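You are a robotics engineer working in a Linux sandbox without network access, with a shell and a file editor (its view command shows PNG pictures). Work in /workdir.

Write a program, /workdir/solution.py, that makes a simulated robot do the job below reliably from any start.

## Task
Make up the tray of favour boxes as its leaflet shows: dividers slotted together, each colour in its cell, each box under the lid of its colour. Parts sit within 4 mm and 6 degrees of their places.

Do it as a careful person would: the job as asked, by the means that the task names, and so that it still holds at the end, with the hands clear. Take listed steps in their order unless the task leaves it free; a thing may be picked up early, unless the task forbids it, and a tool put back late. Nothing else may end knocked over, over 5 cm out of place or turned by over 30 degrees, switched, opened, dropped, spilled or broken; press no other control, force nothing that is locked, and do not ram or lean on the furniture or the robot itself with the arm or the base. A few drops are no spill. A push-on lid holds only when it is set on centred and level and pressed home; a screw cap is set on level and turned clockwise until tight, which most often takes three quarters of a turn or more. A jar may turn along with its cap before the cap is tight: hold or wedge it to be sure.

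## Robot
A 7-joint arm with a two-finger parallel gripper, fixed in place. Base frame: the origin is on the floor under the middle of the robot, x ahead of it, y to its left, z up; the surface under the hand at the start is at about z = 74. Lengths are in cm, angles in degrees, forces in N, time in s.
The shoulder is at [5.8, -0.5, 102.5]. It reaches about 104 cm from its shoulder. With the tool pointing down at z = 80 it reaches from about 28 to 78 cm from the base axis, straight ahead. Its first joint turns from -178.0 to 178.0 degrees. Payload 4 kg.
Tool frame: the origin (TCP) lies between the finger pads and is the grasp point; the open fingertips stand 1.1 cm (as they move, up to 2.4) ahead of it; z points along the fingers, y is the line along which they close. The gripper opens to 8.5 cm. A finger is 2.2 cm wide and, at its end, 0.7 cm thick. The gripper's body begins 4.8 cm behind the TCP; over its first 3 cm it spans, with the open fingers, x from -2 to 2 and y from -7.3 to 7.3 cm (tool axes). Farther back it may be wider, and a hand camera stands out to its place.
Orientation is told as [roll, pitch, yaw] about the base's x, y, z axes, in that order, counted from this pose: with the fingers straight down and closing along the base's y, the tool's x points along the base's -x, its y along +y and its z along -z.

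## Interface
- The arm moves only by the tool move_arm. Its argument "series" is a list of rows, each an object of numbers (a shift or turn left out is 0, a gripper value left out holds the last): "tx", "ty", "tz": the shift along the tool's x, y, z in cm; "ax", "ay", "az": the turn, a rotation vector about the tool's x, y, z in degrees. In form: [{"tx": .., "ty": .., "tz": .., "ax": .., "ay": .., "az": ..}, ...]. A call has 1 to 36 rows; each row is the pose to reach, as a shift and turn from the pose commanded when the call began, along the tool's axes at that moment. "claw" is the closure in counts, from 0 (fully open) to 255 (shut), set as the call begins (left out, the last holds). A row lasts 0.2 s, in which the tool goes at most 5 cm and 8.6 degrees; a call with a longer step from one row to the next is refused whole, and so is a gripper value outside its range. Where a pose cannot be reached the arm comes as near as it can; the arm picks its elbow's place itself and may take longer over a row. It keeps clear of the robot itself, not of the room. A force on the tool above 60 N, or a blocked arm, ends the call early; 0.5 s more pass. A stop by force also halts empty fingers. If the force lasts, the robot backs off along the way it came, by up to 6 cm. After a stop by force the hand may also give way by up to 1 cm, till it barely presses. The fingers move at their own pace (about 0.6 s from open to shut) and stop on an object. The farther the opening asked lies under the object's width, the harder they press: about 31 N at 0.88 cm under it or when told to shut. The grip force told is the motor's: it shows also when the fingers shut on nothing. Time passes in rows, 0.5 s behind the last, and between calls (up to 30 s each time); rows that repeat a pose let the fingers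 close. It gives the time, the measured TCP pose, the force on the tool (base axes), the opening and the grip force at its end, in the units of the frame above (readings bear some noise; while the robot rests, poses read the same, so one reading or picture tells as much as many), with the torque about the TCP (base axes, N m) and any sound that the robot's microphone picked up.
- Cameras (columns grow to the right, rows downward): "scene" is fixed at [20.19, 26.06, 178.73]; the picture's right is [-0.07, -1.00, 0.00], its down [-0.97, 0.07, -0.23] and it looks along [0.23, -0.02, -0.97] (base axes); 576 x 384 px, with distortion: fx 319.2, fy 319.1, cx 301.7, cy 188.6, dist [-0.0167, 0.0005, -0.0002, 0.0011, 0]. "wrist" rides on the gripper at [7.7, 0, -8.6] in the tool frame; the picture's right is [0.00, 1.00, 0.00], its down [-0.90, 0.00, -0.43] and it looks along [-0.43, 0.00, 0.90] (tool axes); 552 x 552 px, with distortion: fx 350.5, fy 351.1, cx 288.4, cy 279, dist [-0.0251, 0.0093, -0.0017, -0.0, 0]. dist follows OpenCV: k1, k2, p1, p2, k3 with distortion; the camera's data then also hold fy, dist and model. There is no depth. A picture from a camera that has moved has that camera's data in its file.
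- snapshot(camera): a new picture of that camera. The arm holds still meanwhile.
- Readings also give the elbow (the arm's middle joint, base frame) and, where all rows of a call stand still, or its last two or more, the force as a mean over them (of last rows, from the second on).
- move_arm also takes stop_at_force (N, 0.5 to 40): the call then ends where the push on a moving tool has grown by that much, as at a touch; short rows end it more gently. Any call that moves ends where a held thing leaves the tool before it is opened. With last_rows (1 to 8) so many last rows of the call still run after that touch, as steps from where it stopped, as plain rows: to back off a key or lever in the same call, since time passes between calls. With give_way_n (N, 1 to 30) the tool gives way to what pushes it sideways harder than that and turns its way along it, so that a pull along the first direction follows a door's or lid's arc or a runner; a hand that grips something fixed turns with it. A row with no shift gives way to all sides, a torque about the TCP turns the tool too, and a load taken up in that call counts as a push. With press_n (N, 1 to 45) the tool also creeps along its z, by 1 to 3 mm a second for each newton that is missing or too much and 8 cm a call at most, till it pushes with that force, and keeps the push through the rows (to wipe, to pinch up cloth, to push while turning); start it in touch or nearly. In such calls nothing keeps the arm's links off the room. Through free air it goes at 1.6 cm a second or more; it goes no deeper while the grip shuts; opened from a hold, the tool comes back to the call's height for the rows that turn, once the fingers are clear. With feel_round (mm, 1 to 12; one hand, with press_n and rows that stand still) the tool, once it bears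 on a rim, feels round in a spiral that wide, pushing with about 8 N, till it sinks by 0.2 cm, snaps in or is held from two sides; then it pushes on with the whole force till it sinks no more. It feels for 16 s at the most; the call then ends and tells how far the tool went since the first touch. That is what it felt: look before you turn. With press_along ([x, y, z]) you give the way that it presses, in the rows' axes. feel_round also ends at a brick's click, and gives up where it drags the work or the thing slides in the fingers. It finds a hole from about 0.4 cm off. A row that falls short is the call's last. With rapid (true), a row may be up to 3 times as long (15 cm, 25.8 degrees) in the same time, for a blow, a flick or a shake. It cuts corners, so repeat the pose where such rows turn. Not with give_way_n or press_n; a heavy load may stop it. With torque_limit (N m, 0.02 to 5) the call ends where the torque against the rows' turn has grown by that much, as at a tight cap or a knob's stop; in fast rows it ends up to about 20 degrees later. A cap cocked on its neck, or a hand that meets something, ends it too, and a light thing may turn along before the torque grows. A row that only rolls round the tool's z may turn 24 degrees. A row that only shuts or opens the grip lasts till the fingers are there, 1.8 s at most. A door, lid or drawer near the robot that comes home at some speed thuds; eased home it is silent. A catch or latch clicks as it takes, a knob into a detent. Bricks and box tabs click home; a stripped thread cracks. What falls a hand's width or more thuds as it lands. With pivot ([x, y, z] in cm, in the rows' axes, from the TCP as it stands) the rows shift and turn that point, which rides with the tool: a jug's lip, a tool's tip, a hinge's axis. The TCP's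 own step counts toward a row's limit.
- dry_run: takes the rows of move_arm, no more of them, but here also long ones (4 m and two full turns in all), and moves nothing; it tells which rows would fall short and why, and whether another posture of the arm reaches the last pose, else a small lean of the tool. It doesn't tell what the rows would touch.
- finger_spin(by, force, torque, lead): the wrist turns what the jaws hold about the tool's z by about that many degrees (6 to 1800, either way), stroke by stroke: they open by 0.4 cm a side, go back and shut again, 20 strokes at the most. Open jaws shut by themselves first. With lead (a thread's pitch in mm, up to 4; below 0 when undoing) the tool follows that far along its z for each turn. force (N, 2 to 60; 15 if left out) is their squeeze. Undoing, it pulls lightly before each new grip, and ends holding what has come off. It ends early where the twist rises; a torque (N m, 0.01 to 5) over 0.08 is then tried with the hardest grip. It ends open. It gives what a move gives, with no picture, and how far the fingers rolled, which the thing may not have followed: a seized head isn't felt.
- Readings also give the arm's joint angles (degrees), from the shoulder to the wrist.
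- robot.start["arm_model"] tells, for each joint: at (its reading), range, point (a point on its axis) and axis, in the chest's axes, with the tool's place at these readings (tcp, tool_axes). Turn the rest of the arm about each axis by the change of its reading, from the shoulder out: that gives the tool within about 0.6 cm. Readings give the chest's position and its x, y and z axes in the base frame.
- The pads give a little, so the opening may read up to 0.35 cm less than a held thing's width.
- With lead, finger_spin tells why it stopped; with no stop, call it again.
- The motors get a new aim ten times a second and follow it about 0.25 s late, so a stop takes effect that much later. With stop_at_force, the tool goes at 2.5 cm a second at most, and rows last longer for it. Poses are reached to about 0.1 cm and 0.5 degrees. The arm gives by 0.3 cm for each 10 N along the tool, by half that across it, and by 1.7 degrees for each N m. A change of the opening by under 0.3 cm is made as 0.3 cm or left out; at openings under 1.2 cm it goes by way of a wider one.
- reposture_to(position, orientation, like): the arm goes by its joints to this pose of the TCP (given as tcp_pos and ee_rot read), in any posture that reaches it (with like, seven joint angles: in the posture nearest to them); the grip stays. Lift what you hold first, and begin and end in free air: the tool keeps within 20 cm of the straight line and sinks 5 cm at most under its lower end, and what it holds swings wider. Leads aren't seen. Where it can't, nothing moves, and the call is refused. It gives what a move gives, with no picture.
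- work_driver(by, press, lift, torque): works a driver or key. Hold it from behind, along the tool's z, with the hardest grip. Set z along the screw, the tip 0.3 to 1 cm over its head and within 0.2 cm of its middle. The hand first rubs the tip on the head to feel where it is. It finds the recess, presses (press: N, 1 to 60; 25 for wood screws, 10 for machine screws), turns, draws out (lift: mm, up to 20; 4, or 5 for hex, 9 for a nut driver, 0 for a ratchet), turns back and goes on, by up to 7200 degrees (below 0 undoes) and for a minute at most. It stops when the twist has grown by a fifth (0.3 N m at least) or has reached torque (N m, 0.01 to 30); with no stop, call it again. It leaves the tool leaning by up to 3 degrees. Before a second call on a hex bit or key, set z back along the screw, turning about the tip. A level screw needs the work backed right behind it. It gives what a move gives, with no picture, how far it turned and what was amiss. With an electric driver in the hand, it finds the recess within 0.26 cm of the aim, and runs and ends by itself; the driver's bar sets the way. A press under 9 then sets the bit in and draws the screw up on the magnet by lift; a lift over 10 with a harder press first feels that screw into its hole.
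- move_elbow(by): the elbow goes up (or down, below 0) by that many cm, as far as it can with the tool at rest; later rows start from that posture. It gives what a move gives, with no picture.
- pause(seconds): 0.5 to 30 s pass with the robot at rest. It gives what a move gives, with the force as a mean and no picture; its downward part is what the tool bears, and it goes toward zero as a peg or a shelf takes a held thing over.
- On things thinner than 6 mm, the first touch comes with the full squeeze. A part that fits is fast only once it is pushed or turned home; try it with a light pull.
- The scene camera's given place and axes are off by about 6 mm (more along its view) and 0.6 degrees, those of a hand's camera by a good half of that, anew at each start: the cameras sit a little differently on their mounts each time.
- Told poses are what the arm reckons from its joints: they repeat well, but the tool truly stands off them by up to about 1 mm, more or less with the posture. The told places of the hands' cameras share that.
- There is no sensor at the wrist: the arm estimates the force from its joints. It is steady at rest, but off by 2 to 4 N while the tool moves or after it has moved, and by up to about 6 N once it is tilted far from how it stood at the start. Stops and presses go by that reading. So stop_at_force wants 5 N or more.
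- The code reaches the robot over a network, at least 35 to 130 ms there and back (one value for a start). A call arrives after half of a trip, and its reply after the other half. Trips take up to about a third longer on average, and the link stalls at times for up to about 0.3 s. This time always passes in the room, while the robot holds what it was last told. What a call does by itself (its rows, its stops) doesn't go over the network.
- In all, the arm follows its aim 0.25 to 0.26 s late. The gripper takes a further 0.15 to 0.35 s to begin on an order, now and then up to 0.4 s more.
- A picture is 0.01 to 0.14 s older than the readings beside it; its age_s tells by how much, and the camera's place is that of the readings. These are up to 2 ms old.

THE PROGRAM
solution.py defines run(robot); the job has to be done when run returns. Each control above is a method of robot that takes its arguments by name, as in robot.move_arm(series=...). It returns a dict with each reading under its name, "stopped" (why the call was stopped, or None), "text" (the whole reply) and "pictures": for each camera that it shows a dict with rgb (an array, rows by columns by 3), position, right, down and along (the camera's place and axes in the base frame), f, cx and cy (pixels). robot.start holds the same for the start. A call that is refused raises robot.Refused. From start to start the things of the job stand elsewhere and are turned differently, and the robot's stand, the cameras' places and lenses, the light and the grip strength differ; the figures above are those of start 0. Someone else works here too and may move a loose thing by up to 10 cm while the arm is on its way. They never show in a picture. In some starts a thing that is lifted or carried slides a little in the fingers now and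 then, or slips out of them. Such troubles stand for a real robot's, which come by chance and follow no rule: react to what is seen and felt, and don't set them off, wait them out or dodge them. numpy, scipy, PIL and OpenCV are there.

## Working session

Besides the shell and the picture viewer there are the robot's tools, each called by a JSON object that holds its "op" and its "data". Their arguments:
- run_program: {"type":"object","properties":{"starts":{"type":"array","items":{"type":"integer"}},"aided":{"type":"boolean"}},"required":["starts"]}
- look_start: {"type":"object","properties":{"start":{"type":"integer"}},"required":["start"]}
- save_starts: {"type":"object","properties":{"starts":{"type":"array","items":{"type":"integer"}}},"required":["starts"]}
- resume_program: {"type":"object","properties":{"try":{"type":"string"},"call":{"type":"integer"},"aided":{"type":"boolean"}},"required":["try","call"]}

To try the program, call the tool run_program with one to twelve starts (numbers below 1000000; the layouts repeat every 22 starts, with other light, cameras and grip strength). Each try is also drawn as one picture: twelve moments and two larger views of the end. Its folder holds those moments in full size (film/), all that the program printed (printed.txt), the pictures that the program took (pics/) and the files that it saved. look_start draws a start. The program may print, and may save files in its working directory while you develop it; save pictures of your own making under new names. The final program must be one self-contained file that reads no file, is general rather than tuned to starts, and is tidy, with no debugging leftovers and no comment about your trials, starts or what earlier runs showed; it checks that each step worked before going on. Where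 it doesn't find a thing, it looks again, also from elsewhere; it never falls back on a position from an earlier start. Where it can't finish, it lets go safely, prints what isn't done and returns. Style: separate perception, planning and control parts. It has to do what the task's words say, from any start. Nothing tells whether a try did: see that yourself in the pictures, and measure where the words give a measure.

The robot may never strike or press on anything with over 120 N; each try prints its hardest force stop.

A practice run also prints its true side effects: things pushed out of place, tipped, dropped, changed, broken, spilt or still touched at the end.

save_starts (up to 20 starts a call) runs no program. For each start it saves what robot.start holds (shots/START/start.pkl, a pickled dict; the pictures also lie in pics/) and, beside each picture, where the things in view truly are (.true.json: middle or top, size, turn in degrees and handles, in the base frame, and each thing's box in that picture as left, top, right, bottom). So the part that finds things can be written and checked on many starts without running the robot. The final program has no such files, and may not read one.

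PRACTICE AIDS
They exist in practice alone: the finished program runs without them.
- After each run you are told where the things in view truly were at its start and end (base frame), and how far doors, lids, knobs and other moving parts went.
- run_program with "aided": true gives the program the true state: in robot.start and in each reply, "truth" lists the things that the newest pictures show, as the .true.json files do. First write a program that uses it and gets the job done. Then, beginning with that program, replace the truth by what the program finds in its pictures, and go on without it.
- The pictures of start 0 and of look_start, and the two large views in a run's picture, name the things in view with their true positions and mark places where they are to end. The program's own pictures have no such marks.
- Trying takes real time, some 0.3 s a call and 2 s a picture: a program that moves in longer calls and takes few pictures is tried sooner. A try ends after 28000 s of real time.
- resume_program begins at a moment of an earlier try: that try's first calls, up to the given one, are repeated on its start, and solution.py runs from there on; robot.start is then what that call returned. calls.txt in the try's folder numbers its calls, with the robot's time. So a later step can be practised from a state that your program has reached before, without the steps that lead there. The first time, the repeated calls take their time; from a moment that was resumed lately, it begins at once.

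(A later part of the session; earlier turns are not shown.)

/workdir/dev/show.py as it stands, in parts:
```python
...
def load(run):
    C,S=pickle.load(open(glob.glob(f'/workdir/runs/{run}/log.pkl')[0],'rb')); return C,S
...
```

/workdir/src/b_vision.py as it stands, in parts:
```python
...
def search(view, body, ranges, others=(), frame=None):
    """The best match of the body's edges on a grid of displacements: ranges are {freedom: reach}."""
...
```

{"op": "run_program", "data": {"starts": [0,2,3,4,5,6], "aided": true}}

```text
start 0: the program ran to its end; ended at 499 s after 406 calls; force stops 0; side effects: none; picture: runs/011_start0/film.png
truly, at the start (base frame, cm): brown favour tray middle [43.8, 16.0, 75.2], turned -89.0 degrees; long slotted divider middle [58.7, 36.3, 76.1], turned -51.0 degrees; short slotted divider middle [52.8, 31.6, 76.1], turned -51.0 degrees; short slotted divider middle [55.7, 33.9, 76.1], turned -51.0 degrees; red favour box middle [37.0, 47.0, 76.0], turned -143.0 degrees; red favour box lid middle [64.5, 14.9, 74.8], turned 138.0 degrees; yellow favour box middle [28.5, 24.1, 76.0], turned -9.0 degrees; yellow favour box lid middle [53.2, -3.4, 74.8], turned -154.0 degrees; green favour box middle [35.4, 28.2, 76.0], turned -57.0 degrees; green favour box lid middle [80.3, 7.0, 74.8], turned -65.0 degrees; pink favour box middle [26.7, 46.6, 76.0], turned 73.0 degrees; pink favour box lid middle [77.7, 21.9, 74.8], turned 109.0 degrees; blue favour box middle [20.0, 37.5, 76.0], turned -96.0 degrees; blue favour box lid middle [77.4, -9.1, 74.8], turned -86.0 degrees; white favour box middle [45.3, 41.9, 76.0], turned -170.0 degrees; white favour box lid middle [59.9, 2.3, 74.8], turned -36.0 degrees
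truly, at the end (base frame, cm): brown favour tray middle [43.8, 16.0, 75.2], turned -89.0 degrees; red favour box middle [46.5, 21.6, 76.3], turned -179.0 degrees; red favour box lid middle [46.5, 21.6, 77.7], turned 91.0 degrees; yellow favour box lid middle [46.6, 16.2, 77.7], turned 92.0 degrees; green favour box middle [46.7, 10.7, 76.3], turned 1.0 degrees; green favour box lid middle [46.7, 10.8, 78.4], turned 1.0 degrees; pink favour box lid middle [41.0, 21.4, 77.7], turned 91.0 degrees; blue favour box lid middle [41.2, 16.0, 77.7], turned 2.0 degrees; white favour box lid middle [41.2, 10.5, 77.7], turned 1.0 degrees; divider rack middle [55.7, 33.9, 74.7], turned -51.0 degrees
the arm stopped on its way (stopped in row 2: the held thing left the tool; the commanded pose is now the measured one)
the green lid has left the fingers
skip green lid

start 2: the program ran to its end; ended at 471 s after 373 calls; force stops 0; side effects: none; picture: runs/011_start2/film.png
truly, at the start (base frame, cm): brown favour tray middle [47.9, 19.9, 75.2], turned 38.0 degrees; long slotted divider middle [66.4, 32.5, 76.1], turned -39.0 degrees; short slotted divider middle [61.6, 26.5, 76.1], turned -39.0 degrees; short slotted divider middle [64.0, 29.5, 76.1], turned -39.0 degrees; red favour box middle [35.1, 40.5, 76.0], turned -39.0 degrees; red favour box lid middle [56.2, 9.6, 74.8], turned 81.0 degrees; yellow favour box middle [25.4, 41.4, 76.0], turned -17.0 degrees; yellow favour box lid middle [84.5, 9.9, 74.8], turned -47.0 degrees; green favour box middle [72.5, 16.8, 76.0], turned -129.0 degrees; green favour box lid middle [73.6, -17.1, 74.8], turned -147.0 degrees; pink favour box middle [51.0, 51.2, 76.0], turned 130.0 degrees; pink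 favour box lid middle [64.2, 0.0, 74.8], turned 119.0 degrees; blue favour box middle [29.0, 24.9, 76.0], turned -27.0 degrees; blue favour box lid middle [68.8, 9.1, 74.8], turned -123.0 degrees; white favour box middle [44.6, 38.5, 76.0], turned 57.0 degrees; white favour box lid middle [73.8, -4.9, 74.8], turned -166.0 degrees
truly, at the end (base frame, cm): brown favour tray middle [47.8, 20.1, 75.2], turned 38.0 degrees; red favour box lid middle [53.9, 21.3, 77.7], turned 128.0 degrees; yellow favour box lid middle [49.6, 18.0, 77.7], turned 38.0 degrees; green favour box lid middle [45.3, 14.7, 77.7], turned -53.0 degrees; pink favour box lid middle [50.6, 25.5, 77.7], turned 38.0 degrees; blue favour box lid middle [46.4, 22.2, 77.7], turned -52.0 degrees; white favour box lid middle [42.0, 18.9, 77.7], turned 128.0 degrees; divider rack middle [64.0, 29.5, 74.7], turned -39.0 degrees; favour tray leaflet middle [84.3, 42.6, 87.3], turned -49.0 degrees
the red lid caught on its way in
the red lid caught on its way in

start 3: the program ran to its end; ended at 469 s after 458 calls; force stops 0; side effects: fv cross1 is still touched; picture: runs/011_start3/film.png
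truly, at the start (base frame, cm): brown favour tray middle [38.5, 31.6, 75.2], turned 40.0 degrees; long slotted divider middle [52.3, 47.8, 76.1], turned -51.0 degrees; short slotted divider middle [46.4, 43.0, 76.1], turned -51.0 degrees; short slotted divider middle [49.4, 45.4, 76.1], turned -51.0 degrees; red favour box middle [18.5, 44.8, 76.0], turned 138.0 degrees; red favour box lid middle [44.6, 14.3, 74.8], turned 72.0 degrees; yellow favour box middle [22.4, 34.2, 76.0], turned -110.0 degrees; yellow favour box lid middle [63.2, 3.9, 74.8], turned 121.0 degrees; green favour box middle [35.0, 55.6, 76.0], turned 77.0 degrees; green favour box lid middle [54.6, 12.3, 74.8], turned -42.0 degrees; pink favour box middle [30.0, 64.4, 76.0], turned 158.0 degrees; pink favour box lid middle [73.0, 30.9, 74.8], turned -158.0 degrees; blue favour box middle [9.9, 52.7, 76.0], turned 177.0 degrees; blue favour box lid middle [49.6, 24.8, 74.8], turned -32.0 degrees; white favour box middle [31.4, 46.2, 76.0], turned -76.0 degrees; white favour box lid middle [59.5, 19.3, 74.8], turned 69.0 degrees
truly, at the end (base frame, cm): brown favour tray middle [38.6, 31.5, 75.2], turned 40.0 degrees; long slotted divider middle [38.6, 31.5, 75.4], turned -140.0 degrees; short slotted divider middle [36.6, 29.8, 75.4], turned -51.0 degrees; short slotted divider middle [40.3, 29.4, 89.7], turned -140.0 degrees; red favour box middle [18.5, 44.8, 76.0], turned 138.0 degrees; red favour box lid middle [44.6, 14.3, 74.8], turned 72.0 degrees; yellow favour box middle [22.4, 34.2, 76.0], turned -110.0 degrees; yellow favour box lid middle [63.2, 3.9, 74.8], turned 121.0 degrees; green favour box lid middle [54.6, 12.3, 74.8], turned -42.0 degrees; pink favour box middle [30.0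, 64.4, 76.0], turned 158.0 degrees; pink favour box lid middle [73.0, 30.9, 74.8], turned -158.0 degrees; blue favour box middle [9.9, 52.7, 76.0], turned 177.0 degrees; blue favour box lid middle [49.6, 24.8, 74.8], turned -32.0 degrees; white favour box middle [31.4, 46.2, 76.0], turned -76.0 degrees; white favour box lid middle [59.5, 19.3, 74.8], turned 69.0 degrees; divider rack middle [49.3, 45.4, 74.7], turned -51.0 degrees
the second short divider caught on its way in
the second short divider caught on its way in
the second short divider caught on its way in
the second short divider caught on its way in
the second short divider caught on its way in
the second short divider caught on its way in
the red box caught on its way in
the red box caught on its way in
the red box caught on its way in
the red box caught on its way in
the red box caught on its way in
the red box caught on its way in
the yellow box caught on its way in
the yellow box caught on its way in
the yellow box caught on its way in
the yellow box caught on its way in
the yellow box caught on its way in
the yellow box caught on its way in
the green box caught on its way in
the green box caught on its way in
the green box caught on its way in
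the green box caught on its way in
the green box caught on its way in
the green box caught on its way in
the pink box caught on its way in
the pink box caught on its way in
the pink box caught on its way in
the pink box caught on its way in
the pink box caught on its way in
the pink box caught on its way in
the white box caught on its way in
the white box caught on its way in
the white box caught on its way in
the white box caught on its way in
the white box caught on its way in
the white box caught on its way in
the blue box caught on its way in
the blue box caught on its way in
the blue box caught on its way in
the blue box caught on its way in
the blue box caught on its way in
the blue box caught on its way in
skip red lid
skip yellow lid
skip green lid
skip pink lid
skip white lid
skip blue lid

start 4: the program ran to its end; ended at 521 s after 429 calls; force stops 0; side effects: none; picture: runs/011_start4/film.png
truly, at the start (base frame, cm): brown favour tray middle [49.9, 25.4, 75.2], turned -135.0 degrees; long slotted divider middle [68.4, 43.3, 76.1], turned -47.0 degrees; short slotted divider middle [62.8, 38.1, 76.1], turned -47.0 degrees; short slotted divider middle [65.6, 40.7, 76.1], turned -47.0 degrees; red favour box middle [28.0, 39.6, 76.0], turned 47.0 degrees; red favour box lid middle [74.5, 10.8, 74.8], turned -119.0 degrees; yellow favour box middle [32.4, 31.6, 76.0], turned -55.0 degrees; yellow favour box lid middle [89.8, 16.9, 74.8], turned -126.0 degrees; green favour box middle [36.4, 57.7, 76.0], turned 33.0 degrees; green favour box lid middle [69.3, -4.8, 74.8], turned 26.0 degrees; pink favour box middle [53.0, 48.9, 76.0], turned -146.0 degrees; pink favour box lid middle [63.9, 20.3, 74.8], turned 136.0 degrees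; blue favour box middle [49.4, 39.6, 76.0], turned 157.0 degrees; blue favour box lid middle [59.2, 10.7, 74.8], turned 75.0 degrees; white favour box middle [43.0, 51.9, 76.0], turned 44.0 degrees; white favour box lid middle [87.9, 2.6, 74.8], turned -64.0 degrees
truly, at the end (base frame, cm): brown favour tray middle [50.0, 25.4, 75.2], turned -135.0 degrees; long slotted divider middle [50.0, 25.4, 75.4], turned 45.0 degrees; red favour box lid middle [55.9, 27.3, 77.7], turned -45.0 degrees; yellow favour box lid middle [52.1, 23.6, 77.7], turned -135.0 degrees; green favour box lid middle [48.2, 19.7, 77.7], turned 45.0 degrees; pink favour box lid middle [52.0, 31.1, 77.7], turned 45.0 degrees; blue favour box lid middle [48.1, 27.3, 77.7], turned 135.0 degrees; white favour box lid middle [44.3, 23.5, 77.7], turned -135.0 degrees; divider rack middle [65.6, 40.8, 74.7], turned -47.0 degrees; favour tray leaflet middle [75.1, 58.5, 87.3], turned -52.0 degrees
the second short divider caught on its way in
the red lid caught on its way in
the green lid caught on its way in
the pink lid caught on its way in

start 5: the program ran to its end; ended at 592 s after 502 calls; force stops 0; side effects: fv cross1 is still touched; picture: runs/011_start5/film.png
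truly, at the start (base frame, cm): brown favour tray middle [50.3, 15.1, 75.2], turned -84.0 degrees; long slotted divider middle [67.0, 29.3, 76.1], turned -58.0 degrees; short slotted divider middle [60.5, 25.3, 76.1], turned -58.0 degrees; short slotted divider middle [63.8, 27.3, 76.1], turned -58.0 degrees; red favour box middle [57.4, 41.1, 76.0], turned 71.0 degrees; red favour box lid middle [63.0, -3.8, 74.8], turned 14.0 degrees; yellow favour box middle [26.7, 41.5, 76.0], turned -153.0 degrees; yellow favour box lid middle [88.2, 8.3, 74.8], turned 105.0 degrees; green favour box middle [36.3, 50.8, 76.0], turned -113.0 degrees; green favour box lid middle [77.2, 17.5, 74.8], turned -100.0 degrees; pink favour box middle [52.6, 48.4, 76.0], turned 93.0 degrees; pink favour box lid middle [66.4, 7.9, 74.8], turned -153.0 degrees; blue favour box middle [33.1, 31.6, 76.0], turned 79.0 degrees; blue favour box lid middle [80.0, 0.9, 74.8], turned 35.0 degrees; white favour box middle [44.5, 33.5, 76.0], turned 74.0 degrees; white favour box lid middle [74.5, -7.6, 74.8], turned 123.0 degrees
truly, at the end (base frame, cm): brown favour tray middle [49.9, 15.0, 75.2], turned -84.0 degrees; long slotted divider middle [51.2, 15.2, 74.5], turned 96.0 degrees; short slotted divider middle [49.5, 18.1, 74.9], turned 6.0 degrees; short slotted divider middle [47.2, 14.8, 87.8], turned 96.0 degrees; red favour box middle [57.4, 41.1, 76.0], turned 71.0 degrees; red favour box lid middle [63.0, -3.8, 74.8], turned 14.0 degrees; yellow favour box middle [26.7, 41.5, 76.0], turned -153.0 degrees; yellow favour box lid middle [88.2, 8.3, 74.8], turned 105.0 degrees; green favour box middle [36.3, 50.8, 76.0], turned -113.0 degrees; green favour box lid middle [77.2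, 17.5, 74.8], turned -100.0 degrees; pink favour box middle [52.6, 48.4, 76.0], turned 93.0 degrees; pink favour box lid middle [66.4, 7.9, 74.8], turned -153.0 degrees; blue favour box middle [33.1, 31.6, 76.0], turned 79.0 degrees; blue favour box lid middle [80.0, 0.9, 74.8], turned 35.0 degrees; white favour box middle [44.5, 33.5, 76.0], turned 74.0 degrees; white favour box lid middle [74.5, -7.6, 74.8], turned 123.0 degrees
the first short divider caught on its way in
the first short divider caught on its way in
the first short divider caught on its way in
the first short divider has left the fingers
skip first short divider
the second short divider caught on its way in
the second short divider caught on its way in
the second short divider caught on its way in
the second short divider caught on its way in
the second short divider caught on its way in
the second short divider caught on its way in
the red box caught on its way in
the red box caught on its way in
the red box caught on its way in
the red box caught on its way in
the red box caught on its way in
the red box caught on its way in
the yellow box caught on its way in
the yellow box caught on its way in
the yellow box caught on its way in
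the yellow box caught on its way in
the yellow box caught on its way in
the yellow box caught on its way in
the green box caught on its way in
the green box caught on its way in
the green box caught on its way in
the green box caught on its way in
the green box caught on its way in
the green box caught on its way in
the pink box caught on its way in
the pink box caught on its way in
the pink box caught on its way in
the pink box caught on its way in
the pink box caught on its way in
the pink box caught on its way in
the white box caught on its way in
the white box caught on its way in
the white box caught on its way in
the white box caught on its way in
the white box caught on its way in
the white box caught on its way in
the blue box caught on its way in
the blue box caught on its way in
the blue box caught on its way in
the blue box caught on its way in
the blue box caught on its way in
the blue box caught on its way in
skip red lid
skip yellow lid
skip green lid
skip pink lid
skip white lid
skip blue lid

start 6: the program ran to its end; ended at 561 s after 481 calls; force stops 0; side effects: fv lid green is still touched; picture: runs/011_start6/film.png
truly, at the start (base frame, cm): brown favour tray middle [50.6, 30.8, 75.2], turned -44.0 degrees; long slotted divider middle [65.7, 42.5, 76.1], turned -51.0 degrees; short slotted divider middle [59.8, 37.8, 76.1], turned -51.0 degrees; short slotted divider middle [62.8, 40.1, 76.1], turned -51.0 degrees; red favour box middle [46.8, 63.5, 76.0], turned 129.0 degrees; red favour box lid middle [61.1, 15.4, 74.8], turned -135.0 degrees; yellow favour box middle [36.8, 40.4, 76.0], turned -45.0 degrees; yellow favour box lid middle [79.7, 15.0, 74.8], turned 162.0 degrees; green favour box middle [37.3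, 29.1, 76.0], turned -3.0 degrees; green favour box lid middle [67.8, 7.0, 74.8], turned -143.0 degrees; pink favour box middle [35.2, 52.4, 76.0], turned -146.0 degrees; pink favour box lid middle [42.7, 21.2, 74.8], turned -67.0 degrees; blue favour box middle [26.4, 40.3, 76.0], turned -15.0 degrees; blue favour box lid middle [67.9, 29.0, 74.8], turned 46.0 degrees; white favour box middle [52.5, 45.2, 76.0], turned -84.0 degrees; white favour box lid middle [47.8, 13.1, 74.8], turned -75.0 degrees
truly, at the end (base frame, cm): brown favour tray middle [50.3, 30.6, 75.2], turned -44.0 degrees; long slotted divider middle [49.9, 30.1, 74.5], turned -44.0 degrees; short slotted divider middle [52.3, 32.6, 75.4], turned -43.0 degrees; short slotted divider middle [62.7, 40.1, 76.1], turned -51.0 degrees; red favour box middle [46.8, 63.5, 76.0], turned 129.0 degrees; red favour box lid middle [61.1, 15.4, 74.8], turned -135.0 degrees; yellow favour box middle [36.8, 40.4, 76.0], turned -45.0 degrees; yellow favour box lid middle [79.7, 15.0, 74.8], turned 162.0 degrees; green favour box middle [52.3, 32.6, 78.5], turned -44.0 degrees; green favour box lid middle [67.8, 6.9, 92.8], turned -143.0 degrees; pink favour box middle [35.2, 52.4, 76.0], turned -146.0 degrees; pink favour box lid middle [42.7, 21.2, 74.8], turned -67.0 degrees; blue favour box middle [26.4, 40.3, 76.0], turned -15.0 degrees; blue favour box lid middle [67.9, 29.0, 74.8], turned 46.0 degrees; white favour box middle [52.5, 45.2, 76.0], turned -84.0 degrees; white favour box lid middle [47.8, 13.1, 74.8], turned -75.0 degrees
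the first short divider caught on its way in
the first short divider caught on its way in
the first short divider caught on its way in
the first short divider caught on its way in
the first short divider caught on its way in
the first short divider caught on its way in
the second short divider caught on its way in
the second short divider caught on its way in
the second short divider caught on its way in
the second short divider caught on its way in
the second short divider caught on its way in
the second short divider caught on its way in
the red box caught on its way in
the red box caught on its way in
the red box caught on its way in
the red box caught on its way in
the red box caught on its way in
the red box caught on its way in
the green box caught on its way in
the green box caught on its way in
the green box caught on its way in
the green box caught on its way in
the green box caught on its way in
the green box caught on its way in
the pink box caught on its way in
the pink box caught on its way in
the pink box caught on its way in
the pink box caught on its way in
the pink box caught on its way in
the pink box caught on its way in
the white box caught on its way in
the white box caught on its way in
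the white box caught on its way in
the white box caught on its way in
the white box caught on its way in
the white box caught on its way in
the blue box caught on its way in
the blue box caught on its way in
the blue box caught on its way in
the blue box caught on its way in
the blue box caught on its way in
the blue box caught on its way in
skip red lid
skip green lid
skip pink lid
skip white lid
skip blue lid
```

```bash
cd /workdir; grep -H -e SETBACK -e relocated -e survey -e leaflet runs/011*/notes.txt | cut -c1-170
```

```text
runs/011_start0/notes.txt:[17] leaflet 0.89 ['red', 'yellow', 'green', 'pink', 'blue', 'white'] [62.05 44.21 75.2 ] -46.05
runs/011_start0/notes.txt:[27] survey [-0.8   0.3  -0.23 -0.43  0.26 -0.1 ] 0.31 17
runs/011_start0/notes.txt:[301] SETBACK the arm stopped on its way (stopped in row 2: the held thing left the tool; the commanded pose is now the measured one)
runs/011_start0/notes.txt:[303] SETBACK the green lid has left the fingers
runs/011_start0/notes.txt:[305] relocated green lid {'green lid'} [43.92 16.05 75.25] [47.02 10.29 74.8 ]
runs/011_start2/notes.txt:[17] leaflet 0.91 ['red', 'yellow', 'green', 'pink', 'blue', 'white'] [77.49 36.82 75.2 ] -51.25
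runs/011_start2/notes.txt:[27] survey [ 0.06  0.33 -0.14  0.1   0.17 -0.26] 0.35 17
runs/011_start2/notes.txt:[233] SETBACK the red lid caught on its way in
runs/011_start2/notes.txt:[243] SETBACK the red lid caught on its way in
runs/011_start3/notes.txt:[17] leaflet 0.94 ['red', 'yellow', 'green', 'pink', 'blue', 'white'] [55.4  53.16 75.2 ] -47.49
runs/011_start3/notes.txt:[27] survey [-0.11  0.49  0.09  0.2   0.49 -0.06] 0.31 17
runs/011_start3/notes.txt:[81] SETBACK the second short divider caught on its way in
runs/011_start3/notes.txt:[91] SETBACK the second short divider caught on its way in
runs/011_start3/notes.txt:[98] SETBACK the second short divider caught on its way in
runs/011_start3/notes.txt:[108] SETBACK the second short divider caught on its way in
runs/011_start3/notes.txt:[118] SETBACK the second short divider caught on its way in
runs/011_start3/notes.txt:[126] SETBACK the second short divider caught on its way in
runs/011_start3/notes.txt:[135] SETBACK the red box caught on its way in
runs/011_start3/notes.txt:[142] SETBACK the red box caught on its way in
runs/011_start3/notes.txt:[149] SETBACK the red box caught on its way in
runs/011_start3/notes.txt:[159] SETBACK the red box caught on its way in
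runs/011_start3/notes.txt:[169] SETBACK the red box caught on its way in
runs/011_start3/notes.txt:[178] SETBACK the red box caught on its way in
runs/011_start3/notes.txt:[185] SETBACK the yellow box caught on its way in
runs/011_start3/notes.txt:[193] SETBACK the yellow box caught on its way in
runs/011_start3/notes.txt:[202] SETBACK the yellow box caught on its way in
runs/011_start3/notes.txt:[212] SETBACK the yellow box caught on its way in
runs/011_start3/notes.txt:[222] SETBACK the yellow box caught on its way in
runs/011_start3/notes.txt:[230] SETBACK the yellow box caught on its way in
runs/011_start3/notes.txt:[240] SETBACK the green box caught on its way in
runs/011_start3/notes.txt:[250] SETBACK the green box caught on its way in
runs/011_start3/notes.txt:[258] SETBACK the green box caught on its way in
runs/011_start3/notes.txt:[268] SETBACK the green box caught on its way in
runs/011_start3/notes.txt:[278] SETBACK the green box caught on its way in
runs/011_start3/notes.txt:[288] SETBACK the green box caught on its way in
runs/011_start3/notes.txt:[298] SETBACK the pink box caught on its way in
runs/011_start3/notes.txt:[307] SETBACK the pink box caught on its way in
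runs/011_start3/notes.txt:[315] SETBACK the pink box caught on its way in
runs/011_start3/notes.txt:[325] SETBACK the pink box caught on its way in
runs/011_start3/notes.txt:[333] SETBACK the pink box caught on its way in
runs/011_start3/notes.txt:[343] SETBACK the pink box caught on its way in
runs/011_start3/notes.txt:[350] SETBACK the white box caught on its way in
runs/011_start3/notes.txt:[358] SETBACK the white box caught on its way in
runs/011_start3/notes.txt:[368] SETBACK the white box caught on its way in
runs/011_start3/notes.txt:[375] SETBACK the white box caught on its way in
runs/011_start3/notes.txt:[385] SETBACK the white box caught on its way in
runs/011_start3/notes.txt:[395] SETBACK the white box caught on its way in
runs/011_start3/notes.txt:[405] SETBACK the blue box caught on its way in
runs/011_start3/notes.txt:[415] SETBACK the blue box caught on its way in
runs/011_start3/notes.txt:[425] SETBACK the blue box caught on its way in
runs/011_start3/notes.txt:[435] SETBACK the blue box caught on its way in
runs/011_start3/notes.txt:[445] SETBACK the blue box caught on its way in
runs/011_start3/notes.txt:[455] SETBACK the blue box caught on its way in
runs/011_start4/notes.txt:[19] leaflet 0.87 ['red', 'yellow', 'green', 'pink', 'blue', 'white'] [68.03 52.98 75.2 ] -52.94
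runs/011_start4/notes.txt:[29] survey [-0.12  0.03  0.28 -0.17  0.31  0.03] 0.44 17
runs/011_start4/notes.txt:[89] SETBACK the second short divider caught on its way in
runs/011_start4/notes.txt:[253] SETBACK the red lid caught on its way in
runs/011_start4/notes.txt:[321] SETBACK the green lid caught on its way in
runs/011_start4/notes.txt:[349] SETBACK the pink lid caught on its way in
runs/011_start5/notes.txt:[17] leaflet 0.85 ['red', 'yellow', 'green', 'pink', 'blue', 'white'] [77.56 37.79 75.2 ] -48.94
runs/011_start5/notes.txt:[27] survey [-0.01 -0.12 -0.17 -0.47  0.25  0.18] 0.53 17
runs/011_start5/notes.txt:[67] SETBACK the first short divider caught on its way in
runs/011_start5/notes.txt:[77] SETBACK the first short divider caught on its way in
runs/011_start5/notes.txt:[84] SETBACK the first short divider caught on its way in
runs/011_start5/notes.txt:[87] SETBACK the first short divider has left the fingers
runs/011_start5/notes.txt:[103] relocated first short divider set() [50.2  15.2  75.27] set()
runs/011_start5/notes.txt:[121] SETBACK the second short divider caught on its way in
runs/011_start5/notes.txt:[131] SETBACK the second short divider caught on its way in
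runs/011_start5/notes.txt:[139] SETBACK the second short divider caught on its way in
runs/011_start5/notes.txt:[149] SETBACK the second short divider caught on its way in
runs/011_start5/notes.txt:[159] SETBACK the second short divider caught on its way in
runs/011_start5/notes.txt:[169] SETBACK the second short divider caught on its way in
runs/011_start5/notes.txt:[179] SETBACK the red box caught on its way in
runs/011_start5/notes.txt:[189] SETBACK the red box caught on its way in
runs/011_start5/notes.txt:[197] SETBACK the red box caught on its way in
runs/011_start5/notes.txt:[207] SETBACK the red box caught on its way in
runs/011_start5/notes.txt:[217] SETBACK the red box caught on its way in
runs/011_start5/notes.txt:[224] SETBACK the red box caught on its way in
runs/011_start5/notes.txt:[232] SETBACK the yellow box caught on its way in
runs/011_start5/notes.txt:[242] SETBACK the yellow box caught on its way in
runs/011_start5/notes.txt:[249] SETBACK the yellow box caught on its way in
runs/011_start5/notes.txt:[257] SETBACK the yellow box caught on its way in
runs/011_start5/notes.txt:[266] SETBACK the yellow box caught on its way in
runs/011_start5/notes.txt:[274] SETBACK the yellow box caught on its way in
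runs/011_start5/notes.txt:[285] SETBACK the green box caught on its way in
runs/011_start5/notes.txt:[295] SETBACK the green box caught on its way in
runs/011_start5/notes.txt:[305] SETBACK the green box caught on its way in
runs/011_start5/notes.txt:[315] SETBACK the green box caught on its way in
runs/011_start5/notes.txt:[324] SETBACK the green box caught on its way in
runs/011_start5/notes.txt:[334] SETBACK the green box caught on its way in
runs/011_start5/notes.txt:[344] SETBACK the pink box caught on its way in
runs/011_start5/notes.txt:[353] SETBACK the pink box caught on its way in
runs/011_start5/notes.txt:[362] SETBACK the pink box caught on its way in
runs/011_start5/notes.txt:[372] SETBACK the pink box caught on its way in
runs/011_start5/notes.txt:[382] SETBACK the pink box caught on its way in
runs/011_start5/notes.txt:[392] SETBACK the pink box caught on its way in
runs/011_start5/notes.txt:[403] SETBACK the white box caught on its way in
runs/011_start5/notes.txt:[412] SETBACK the white box caught on its way in
runs/011_start5/notes.txt:[419] SETBACK the white box caught on its way in
runs/011_start5/notes.txt:[426] SETBACK the white box caught on its way in
runs/011_start5/notes.txt:[434] SETBACK the white box caught on its way in
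runs/011_start5/notes.txt:[444] SETBACK the white box caught on its way in
runs/011_start5/notes.txt:[453] SETBACK the blue box caught on its way in
runs/011_start5/notes.txt:[461] SETBACK the blue box caught on its way in
runs/011_start5/notes.txt:[471] SETBACK the blue box caught on its way in
runs/011_start5/notes.txt:[479] SETBACK the blue box caught on its way in
runs/011_start5/notes.txt:[489] SETBACK the blue box caught on its way in
runs/011_start5/notes.txt:[499] SETBACK the blue box caught on its way in
runs/011_start6/notes.txt:[17] leaflet 0.9 ['red', 'yellow', 'green', 'pink', 'blue', 'white'] [67.59 54.13 75.2 ] -42.62
runs/011_start6/notes.txt:[27] survey [-0.08  0.01  0.05 -0.32 -0.03 -0.29] 0.37 17
runs/011_start6/notes.txt:[69] SETBACK the first short divider caught on its way in
runs/011_start6/notes.txt:[79] SETBACK the first short divider caught on its way in
runs/011_start6/notes.txt:[87] SETBACK the first short divider caught on its way in
runs/011_start6/notes.txt:[96] SETBACK the first short divider caught on its way in
runs/011_start6/notes.txt:[106] SETBACK the first short divider caught on its way in
runs/011_start6/notes.txt:[116] SETBACK the first short divider caught on its way in
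runs/011_start6/notes.txt:[124] SETBACK the second short divider caught on its way in
runs/011_start6/notes.txt:[134] SETBACK the second short divider caught on its way in
runs/011_start6/notes.txt:[144] SETBACK the second short divider caught on its way in
runs/011_start6/notes.txt:[154] SETBACK the second short divider caught on its way in
runs/011_start6/notes.txt:[162] SETBACK the second short divider caught on its way in
runs/011_start6/notes.txt:[172] SETBACK the second short divider caught on its way in
runs/011_start6/notes.txt:[182] SETBACK the red box caught on its way in
runs/011_start6/notes.txt:[189] SETBACK the red box caught on its way in
runs/011_start6/notes.txt:[199] SETBACK the red box caught on its way in
runs/011_start6/notes.txt:[206] SETBACK the red box caught on its way in
runs/011_start6/notes.txt:[216] SETBACK the red box caught on its way in
runs/011_start6/notes.txt:[224] SETBACK the red box caught on its way in
runs/011_start6/notes.txt:[256] SETBACK the green box caught on its way in
runs/011_start6/notes.txt:[266] SETBACK the green box caught on its way in
runs/011_start6/notes.txt:[274] SETBACK the green box caught on its way in
runs/011_start6/notes.txt:[281] SETBACK the green box caught on its way in
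runs/011_start6/notes.txt:[291] SETBACK the green box caught on its way in
runs/011_start6/notes.txt:[301] SETBACK the green box caught on its way in
runs/011_start6/notes.txt:[308] SETBACK the pink box caught on its way in
runs/011_start6/notes.txt:[318] SETBACK the pink box caught on its way in
runs/011_start6/notes.txt:[325] SETBACK the pink box caught on its way in
runs/011_start6/notes.txt:[335] SETBACK the pink box caught on its way in
runs/011_start6/notes.txt:[343] SETBACK the pink box caught on its way in
runs/011_start6/notes.txt:[350] SETBACK the pink box caught on its way in
runs/011_start6/notes.txt:[360] SETBACK the white box caught on its way in
runs/011_start6/notes.txt:[368] SETBACK the white box caught on its way in
runs/011_start6/notes.txt:[377] SETBACK the white box caught on its way in
runs/011_start6/notes.txt:[387] SETBACK the white box caught on its way in
runs/011_start6/notes.txt:[396] SETBACK the white box caught on its way in
runs/011_start6/notes.txt:[406] SETBACK the white box caught on its way in
runs/011_start6/notes.txt:[415] SETBACK the blue box caught on its way in
runs/011_start6/notes.txt:[423] SETBACK the blue box caught on its way in
runs/011_start6/notes.txt:[431] SETBACK the blue box caught on its way in
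runs/011_start6/notes.txt:[441] SETBACK the blue box caught on its way in
runs/011_start6/notes.txt:[449] SETBACK the blue box caught on its way in
runs/011_start6/notes.txt:[457] SETBACK the blue box caught on its way in
```

```bash
cd /workdir; cat > dev/trace.py <<'E'
import pickle,sys,re,glob,numpy as np
run,a,b,pat=sys.argv[1],int(sys.argv[2]),int(sys.argv[3]),sys.argv[4]
C,S=pickle.load(open(f'/workdir/runs/{run}/log.pkl','rb'))
N={}
for l in open(f'/workdir/runs/{run}/notes.txt'):
    m=re.match(r'\[(\d+)\] (.*)',l)
    if m: N.setdefault(int(m[1]),[]).append(m[2])
last={}
for k in range(a,min(b,len(C))+1):
    for n in N.get(k,[]):
        if n.startswith(('settle','STOP','in hand '+'x')) or re.match(r'in hand [a-z ]+ \d\.\d+ \d+\.\d$',n): continue
        print(k,re.sub(r' +',' ',re.sub(r'stopped in row.*tool got','STOP',re.sub(r' mis \S+','',n)))[:125])
    r=C[k-1][2]
    if C[k-1][0]=='snapshot':
        t=[(t['name'].split()[0][0]+t['name'].split()[-1][0],*t['centre'],int(t['yaw']),t['tilt']) for t in r.get('truth') or [] if re.search(pat,t['name'])]
        new=[x for x in t if x not in last]; last=set(t)|set(last)
        if new: print(k,'   TRUE',' '.join(str(x).replace(' ','').replace("'",'') for x in new))
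E
python dev/trace.py 011_start6 28 70 'divider|tray'; echo; python dev/trace.py 011_start5 36 78 'divider|tray'; echo;  python dev/trace.py 011_start3 36 92 'divider|tray'
```

```text
30 long divider sup 0.94 view 1.00 brown at [65.76 42.44 75. ] yaw 128.6 d [-0.01 -0.01 0. ] r [-0. -0. -0.02]
30    TRUE (bt,50.6,30.8,75.2,-44,0) (ld,65.7,42.5,76.1,-51,0) (sd,59.8,37.8,76.1,-51,0) (sd,62.8,40.1,76.1,-51,0)
33 lower 2.0 2.06 None [-0.2, 0.8, 0.3] [-0.02 -0.03 -2.01]
34 gripped long divider 0.4 35.9
36 in hand sup 0.96 view 0.41 brown at [65.68 42.48 79.99] yaw 128.8 d [-0.03 0.01 -0. ] r [-0. -0. 0.03]
36    TRUE (ld,65.6,42.5,81.1,-51,4)
38 in hand sup 0.89 view 0.41 brown at [50.57 30.75 80.05] yaw 135.3 d [ 0.03 -0. 0. ] r [ 0. 0. -0.1]
38 tray sup 0.96 view 0.61 brown at [50.64 30.77 73.99] yaw -44.5 d [ 0.04 -0.01 0.01] r [-0. -0. 0.02]
38    TRUE (ld,50.5,30.8,81.1,-45,0)
44 in hand sup 0.96 view 0.41 brown at [50.64 30.78 76.82] yaw 135.3 d [-0.03 -0.04 0. ] r [0.01 0.01 0.01]
44    TRUE (ld,50.6,30.9,77.9,-45,0)
45 lower 2.65 2.5 None [0.6, 0.6, 1.3] [ 0.07 0. -2.48]
45 placed long divider 0.0 0.07 [0.07 0.05 0.07]
46    TRUE (ld,50.6,30.9,75.4,-45,0)
51 long divider sup 0.50 view 1.00 brown at [50.65 30.82 74.25] yaw 135.4 d [0.01 0.04 0. ] r [ 0. 0. -0.11]
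51 ===== first short divider
51    TRUE (ld,49.7,29.9,74.5,-45,90)
53 first short divider sup 0.96 view 1.00 brown at [59.83 37.69 75. ] yaw 128.8 d [ 0.01 -0.05 0. ] r [0. 0. 0.2]
57 lower 2.0 2.0 None [-0.4, 1.2, 0.2] [ 0.03 -0.07 -1.97]
58 gripped first short divider 0.4 36.1
60 in hand sup 0.83 view 0.54 brown at [59.81 37.7 80.05] yaw 128.5 d [-0.02 -0.03 -0. ] r [ 0.03 0.02 -0.19]
60    TRUE (sd,59.8,37.8,81.2,-51,0) (sd,62.7,40.1,76.1,-51,0)
62 in hand sup 0.90 view 0.54 brown at [48.7 32.7 80.07] yaw -134.6 d [-0.03 0.01 -0. ] r [-0.02 0.02 -0.01]
62 tray sup 0.98 view 0.86 brown at [50.64 30.76 73.99] yaw -44.5 d [-0.01 -0.02 -0.01] r [ 0. -0. 0.05]
62    TRUE (sd,48.7,32.7,81.2,46,0)
68 in hand sup 0.90 view 0.54 brown at [48.77 32.6 76.86] yaw -134.4 d [-0. -0.05 -0. ] r [-0.03 0.03 0.17]
68    TRUE (sd,48.7,32.7,78.0,46,0)
69 lower 2.65 2.22 STOP [-0.8, 0.5, 0.0] [ 0. -0.09 -2.16]
69 placed first short divider 0.0 0.39 [-0.01 -0.05 0.39]
69 SETBACK the first short divider caught on its way in

36 in hand sup 0.82 view 0.41 brown at [66.92 29.21 80.03] yaw 121.6 d [-0.02 0. 0. ] r [-0.01 -0.01 0.04]
36    TRUE (bt,50.3,15.1,75.2,-84,0) (ld,67.0,29.2,81.1,-59,0) (sd,60.5,25.3,76.1,-58,0) (sd,63.8,27.3,76.1,-58,0)
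39 in hand sup 0.76 view 0.41 brown at [50.24 15.19 80. ] yaw -83.2 d [-0.01 -0.02 0. ] r [-0.01 -0. 0.02]
39 tray sup 0.96 view 0.61 brown at [50.26 15.18 73.99] yaw -83.4 d [-0.02 -0.02 0. ] r [ 0. -0. -0.02]
39    TRUE (ld,50.3,15.1,81.0,97,0)
44 in hand sup 0.98 view 0.43 brown at [50.25 15.18 76.76] yaw -83.4 d [-0.01 0.03 0. ] r [ 0.01 0. -0.03]
44    TRUE (ld,50.3,15.1,77.8,97,0)
45 lower 2.65 2.41 None [1.4, -1.2, 4.2] [ 0.02 -0.04 -2.45]
45 placed long divider 0.0 0.1 [ 0.03 -0.02 0.1 ]
46    TRUE (ld,50.3,15.1,75.4,97,0)
51 long divider sup 0.52 view 0.97 brown at [50.26 14.97 74.25] yaw -83.5 d [ 0.01 -0.2 -0. ] r [-0. -0. -0.12]
51 ===== first short divider
51    TRUE (ld,51.6,15.2,74.5,96,90)
54 first short divider sup 1.00 view 1.00 brown at [60.49 25.34 75. ] yaw 121.6 d [ 0.11 -0.1 0. ] r [0. 0. 0.14]
58 lower 2.0 2.03 None [-0.6, -0.9, 2.8] [-0.06 -0.01 -2.05]
59 gripped first short divider 0.41 40.3
61 in hand sup 0.75 view 0.57 brown at [60.55 25.33 79.96] yaw 121.7 d [ 0.03 -0.05 -0. ] r [ 0.03 0.02 -0.03]
61    TRUE (sd,60.6,25.3,81.0,-58,1)
63 in hand sup 0.84 view 0.57 brown at [49.89 17.86 79.97] yaw -173.4 d [-0.01 0. -0. ] r [-0. 0.04 0.06]
63 tray sup 0.97 view 0.89 brown at [50.26 15.19 74.03] yaw -83.5 d [0. 0.01 0.03] r [-0.01 0. -0.04]
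63    TRUE (sd,49.9,17.8,81.1,6,1)
66 in hand sup 0.94 view 0.57 brown at [49.88 17.89 76.75] yaw -173.5 d [-0.04 -0.01 -0. ] r [-0.01 0.04 -0.06]
66    TRUE (sd,49.9,17.8,77.9,6,0)
67 lower 2.65 2.03 STOP [1.1, -0.3, 1.3] [-0.01 -0.01 -2.07]
67 placed first short divider 0.0 0.48 [-0.01 -0.01 0.48]
67 SETBACK the first short divider caught on its way in
70 in hand sup 0.71 view 0.56 brown at [49.85 17.86 79.96] yaw -173.5 d [-0.01 -0.01 -0. ] r [-0. 0.04 0.02]
70 tray sup 0.97 view 0.89 brown at [50.19 15.18 74.03] yaw -83.3 d [-0.06 -0. 0. ] r [-0. -0. 0.18]
70    TRUE (bt,50.3,15.1,75.2,-83,0) (ld,51.6,15.3,74.5,97,90) (sd,49.9,17.8,81.0,6,0)
76 in hand sup 0.87 view 0.57 brown at [49.86 17.93 76.74] yaw -173.5 d [-0.07 0.1 -0. ] r [ 0. -0.01 0.02]
76    TRUE (sd,49.9,17.8,77.8,6,0)
77 lower 2.65 2.05 STOP [0.2, -1.2, 2.4] [-0. -0. -2.11]
77 placed first short divider 0.0 0.44 [0.04 0. 0.44]
77 SETBACK the first short divider caught on its way in

37 in hand sup 0.91 view 0.43 brown at [38.46 31.57 80.09] yaw 39.6 d [ 0.02 -0.01 0.01] r [ 0.02 -0.02 0.09]
37 tray sup 0.99 view 0.58 brown at [38.44 31.55 74. ] yaw 39.7 d [-0.01 -0.01 0.01] r [ 0. -0. 0.03]
37    TRUE (bt,38.5,31.6,75.2,40,0) (ld,38.4,31.6,81.1,-140,0) (sd,46.4,43.0,76.1,-51,0) (sd,49.3,45.4,76.1,-51,0)
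40 in hand sup 0.94 view 0.41 brown at [38.42 31.51 76.78] yaw 39.6 d [-0.05 -0.05 0. ] r [ 0. -0. -0.03]
40    TRUE (ld,38.4,31.5,77.8,-140,0)
41 lower 2.65 2.47 STOP [-0.6, 0.6, 0.2] [-0.08 0. -2.49]
41 placed long divider 0.0 0.06 [-0.08 0. 0.06]
42    TRUE (bt,38.4,31.6,75.2,40,0) (ld,38.3,31.6,75.4,-140,0)
47 long divider sup 0.98 view 0.97 brown at [38.32 31.47 74.25] yaw 39.6 d [-0.12 -0.08 -0. ] r [ 0. -0. -0.04]
47 ===== first short divider
47    TRUE (ld,38.4,31.6,75.4,-140,0)
49 first short divider sup 1.00 view 1.00 brown at [46.37 42.94 75. ] yaw 129.0 d [-0. -0.06 -0. ] r [ 0. 0. -0.1]
52 lower 2.0 2.02 None [-0.1, 0.5, -0.2] [ 0. 0.01 -2.02]
53 gripped first short divider 0.4 38.4
55 in hand sup 0.87 view 0.54 brown at [46.39 42.92 80. ] yaw 128.8 d [-0.01 0.01 0. ] r [0.02 0.02 0.11]
55    TRUE (sd,46.4,42.9,81.1,-51,1)
57 in hand sup 0.97 view 0.57 brown at [36.24 29.88 80.02] yaw 129.3 d [-0.1 0.07 -0. ] r [-0.04 -0.03 -0.05]
57 tray sup 0.95 view 0.76 brown at [38.42 31.49 74.01] yaw 39.7 d [-0.02 -0.06 0.01] r [ 0. -0. 0.01]
57    TRUE (sd,36.3,29.8,81.1,-51,0)
60 in hand sup 0.97 view 0.57 brown at [36.28 29.83 76.8 ] yaw 129.7 d [-0.05 0.13 -0. ] r [ 0. 0. -0.05]
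60    TRUE (sd,36.4,29.7,77.9,-50,0)
61 lower 2.65 2.5 None [1.6, 1.9, 5.2] [-0. -0.03 -2.49]
61 placed first short divider 0.0 0.06 [-0. -0.03 0.06]
62    TRUE (bt,38.5,31.4,75.2,40,0) (ld,38.5,31.4,75.4,-140,0) (sd,36.5,29.7,75.4,-50,0)
67 first short divider sup 1.00 view 0.93 brown at [36.41 29.7 74.25] yaw 129.7 d [ 0.1 -0.05 -0. ] r [-0. -0. 0.]
67 ===== second short divider
69 second short divider sup 1.00 view 1.00 brown at [49.32 45.37 75. ] yaw 129.0 d [-0.05 0.02 0. ] r [-0. -0. -0.07]
72 lower 2.0 2.11 None [-0.8, 0.8, 1.4] [-0. -0.05 -2.04]
73 gripped second short divider 0.4 39.6
75 in hand sup 0.97 view 0.54 brown at [49.29 45.39 80.08] yaw 129.1 d [ 0.02 -0.02 0. ] r [ 0.02 0.02 -0.07]
75    TRUE (sd,49.3,45.4,81.1,-51,0)
77 in hand sup 0.94 view 0.57 brown at [40.45 33.24 80.04] yaw 129.7 d [-0.09 0.1 -0. ] r [-0.03 -0.02 0.04]
77 tray sup 0.92 view 0.80 brown at [38.49 31.33 73.99] yaw 40.1 d [ 0.08 -0.16 -0.02] r [ 0. -0. 0.43]
77    TRUE (sd,40.5,33.2,81.1,-50,0)
80 in hand sup 0.97 view 0.57 brown at [40.51 33.16 76.79] yaw 130.2 d [-0.07 0.11 -0. ] r [-0. -0. -0.01]
80    TRUE (sd,40.7,33.0,77.9,-50,0)
81 lower 2.65 0.33 STOP [0.7, 0.1, -0.6] [ 0.01 0.03 -0.33]
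81 placed second short divider 0.0 2.22 [0.01 0.03 2.22]
81 SETBACK the second short divider caught on its way in
84 in hand sup 0.94 view 0.57 brown at [40.57 33.11 80.03] yaw 130.2 d [-0.03 0.02 -0. ] r [-0.01 -0.01 0.01]
84 tray sup 0.93 view 0.84 brown at [38.49 31.31 73.98] yaw 40.1 d [-0. -0.02 -0.01] r [ 0. -0. 0.01]
84    TRUE (sd,40.8,32.9,81.1,-50,0)
90 in hand sup 0.94 view 0.57 brown at [40.58 33.19 76.83] yaw 130.2 d [-0.06 0.1 -0. ] r [-0.01 -0.01 0.01]
90    TRUE (sd,40.8,32.9,77.9,-50,0)
91 lower 2.65 0.32 STOP [1.4, 1.3, 3.2] [ 0.03 0.02 -0.29]
91 placed second short divider 0.0 2.26 [0.09 0.04 2.26]
91 SETBACK the second short divider caught on its way in
```

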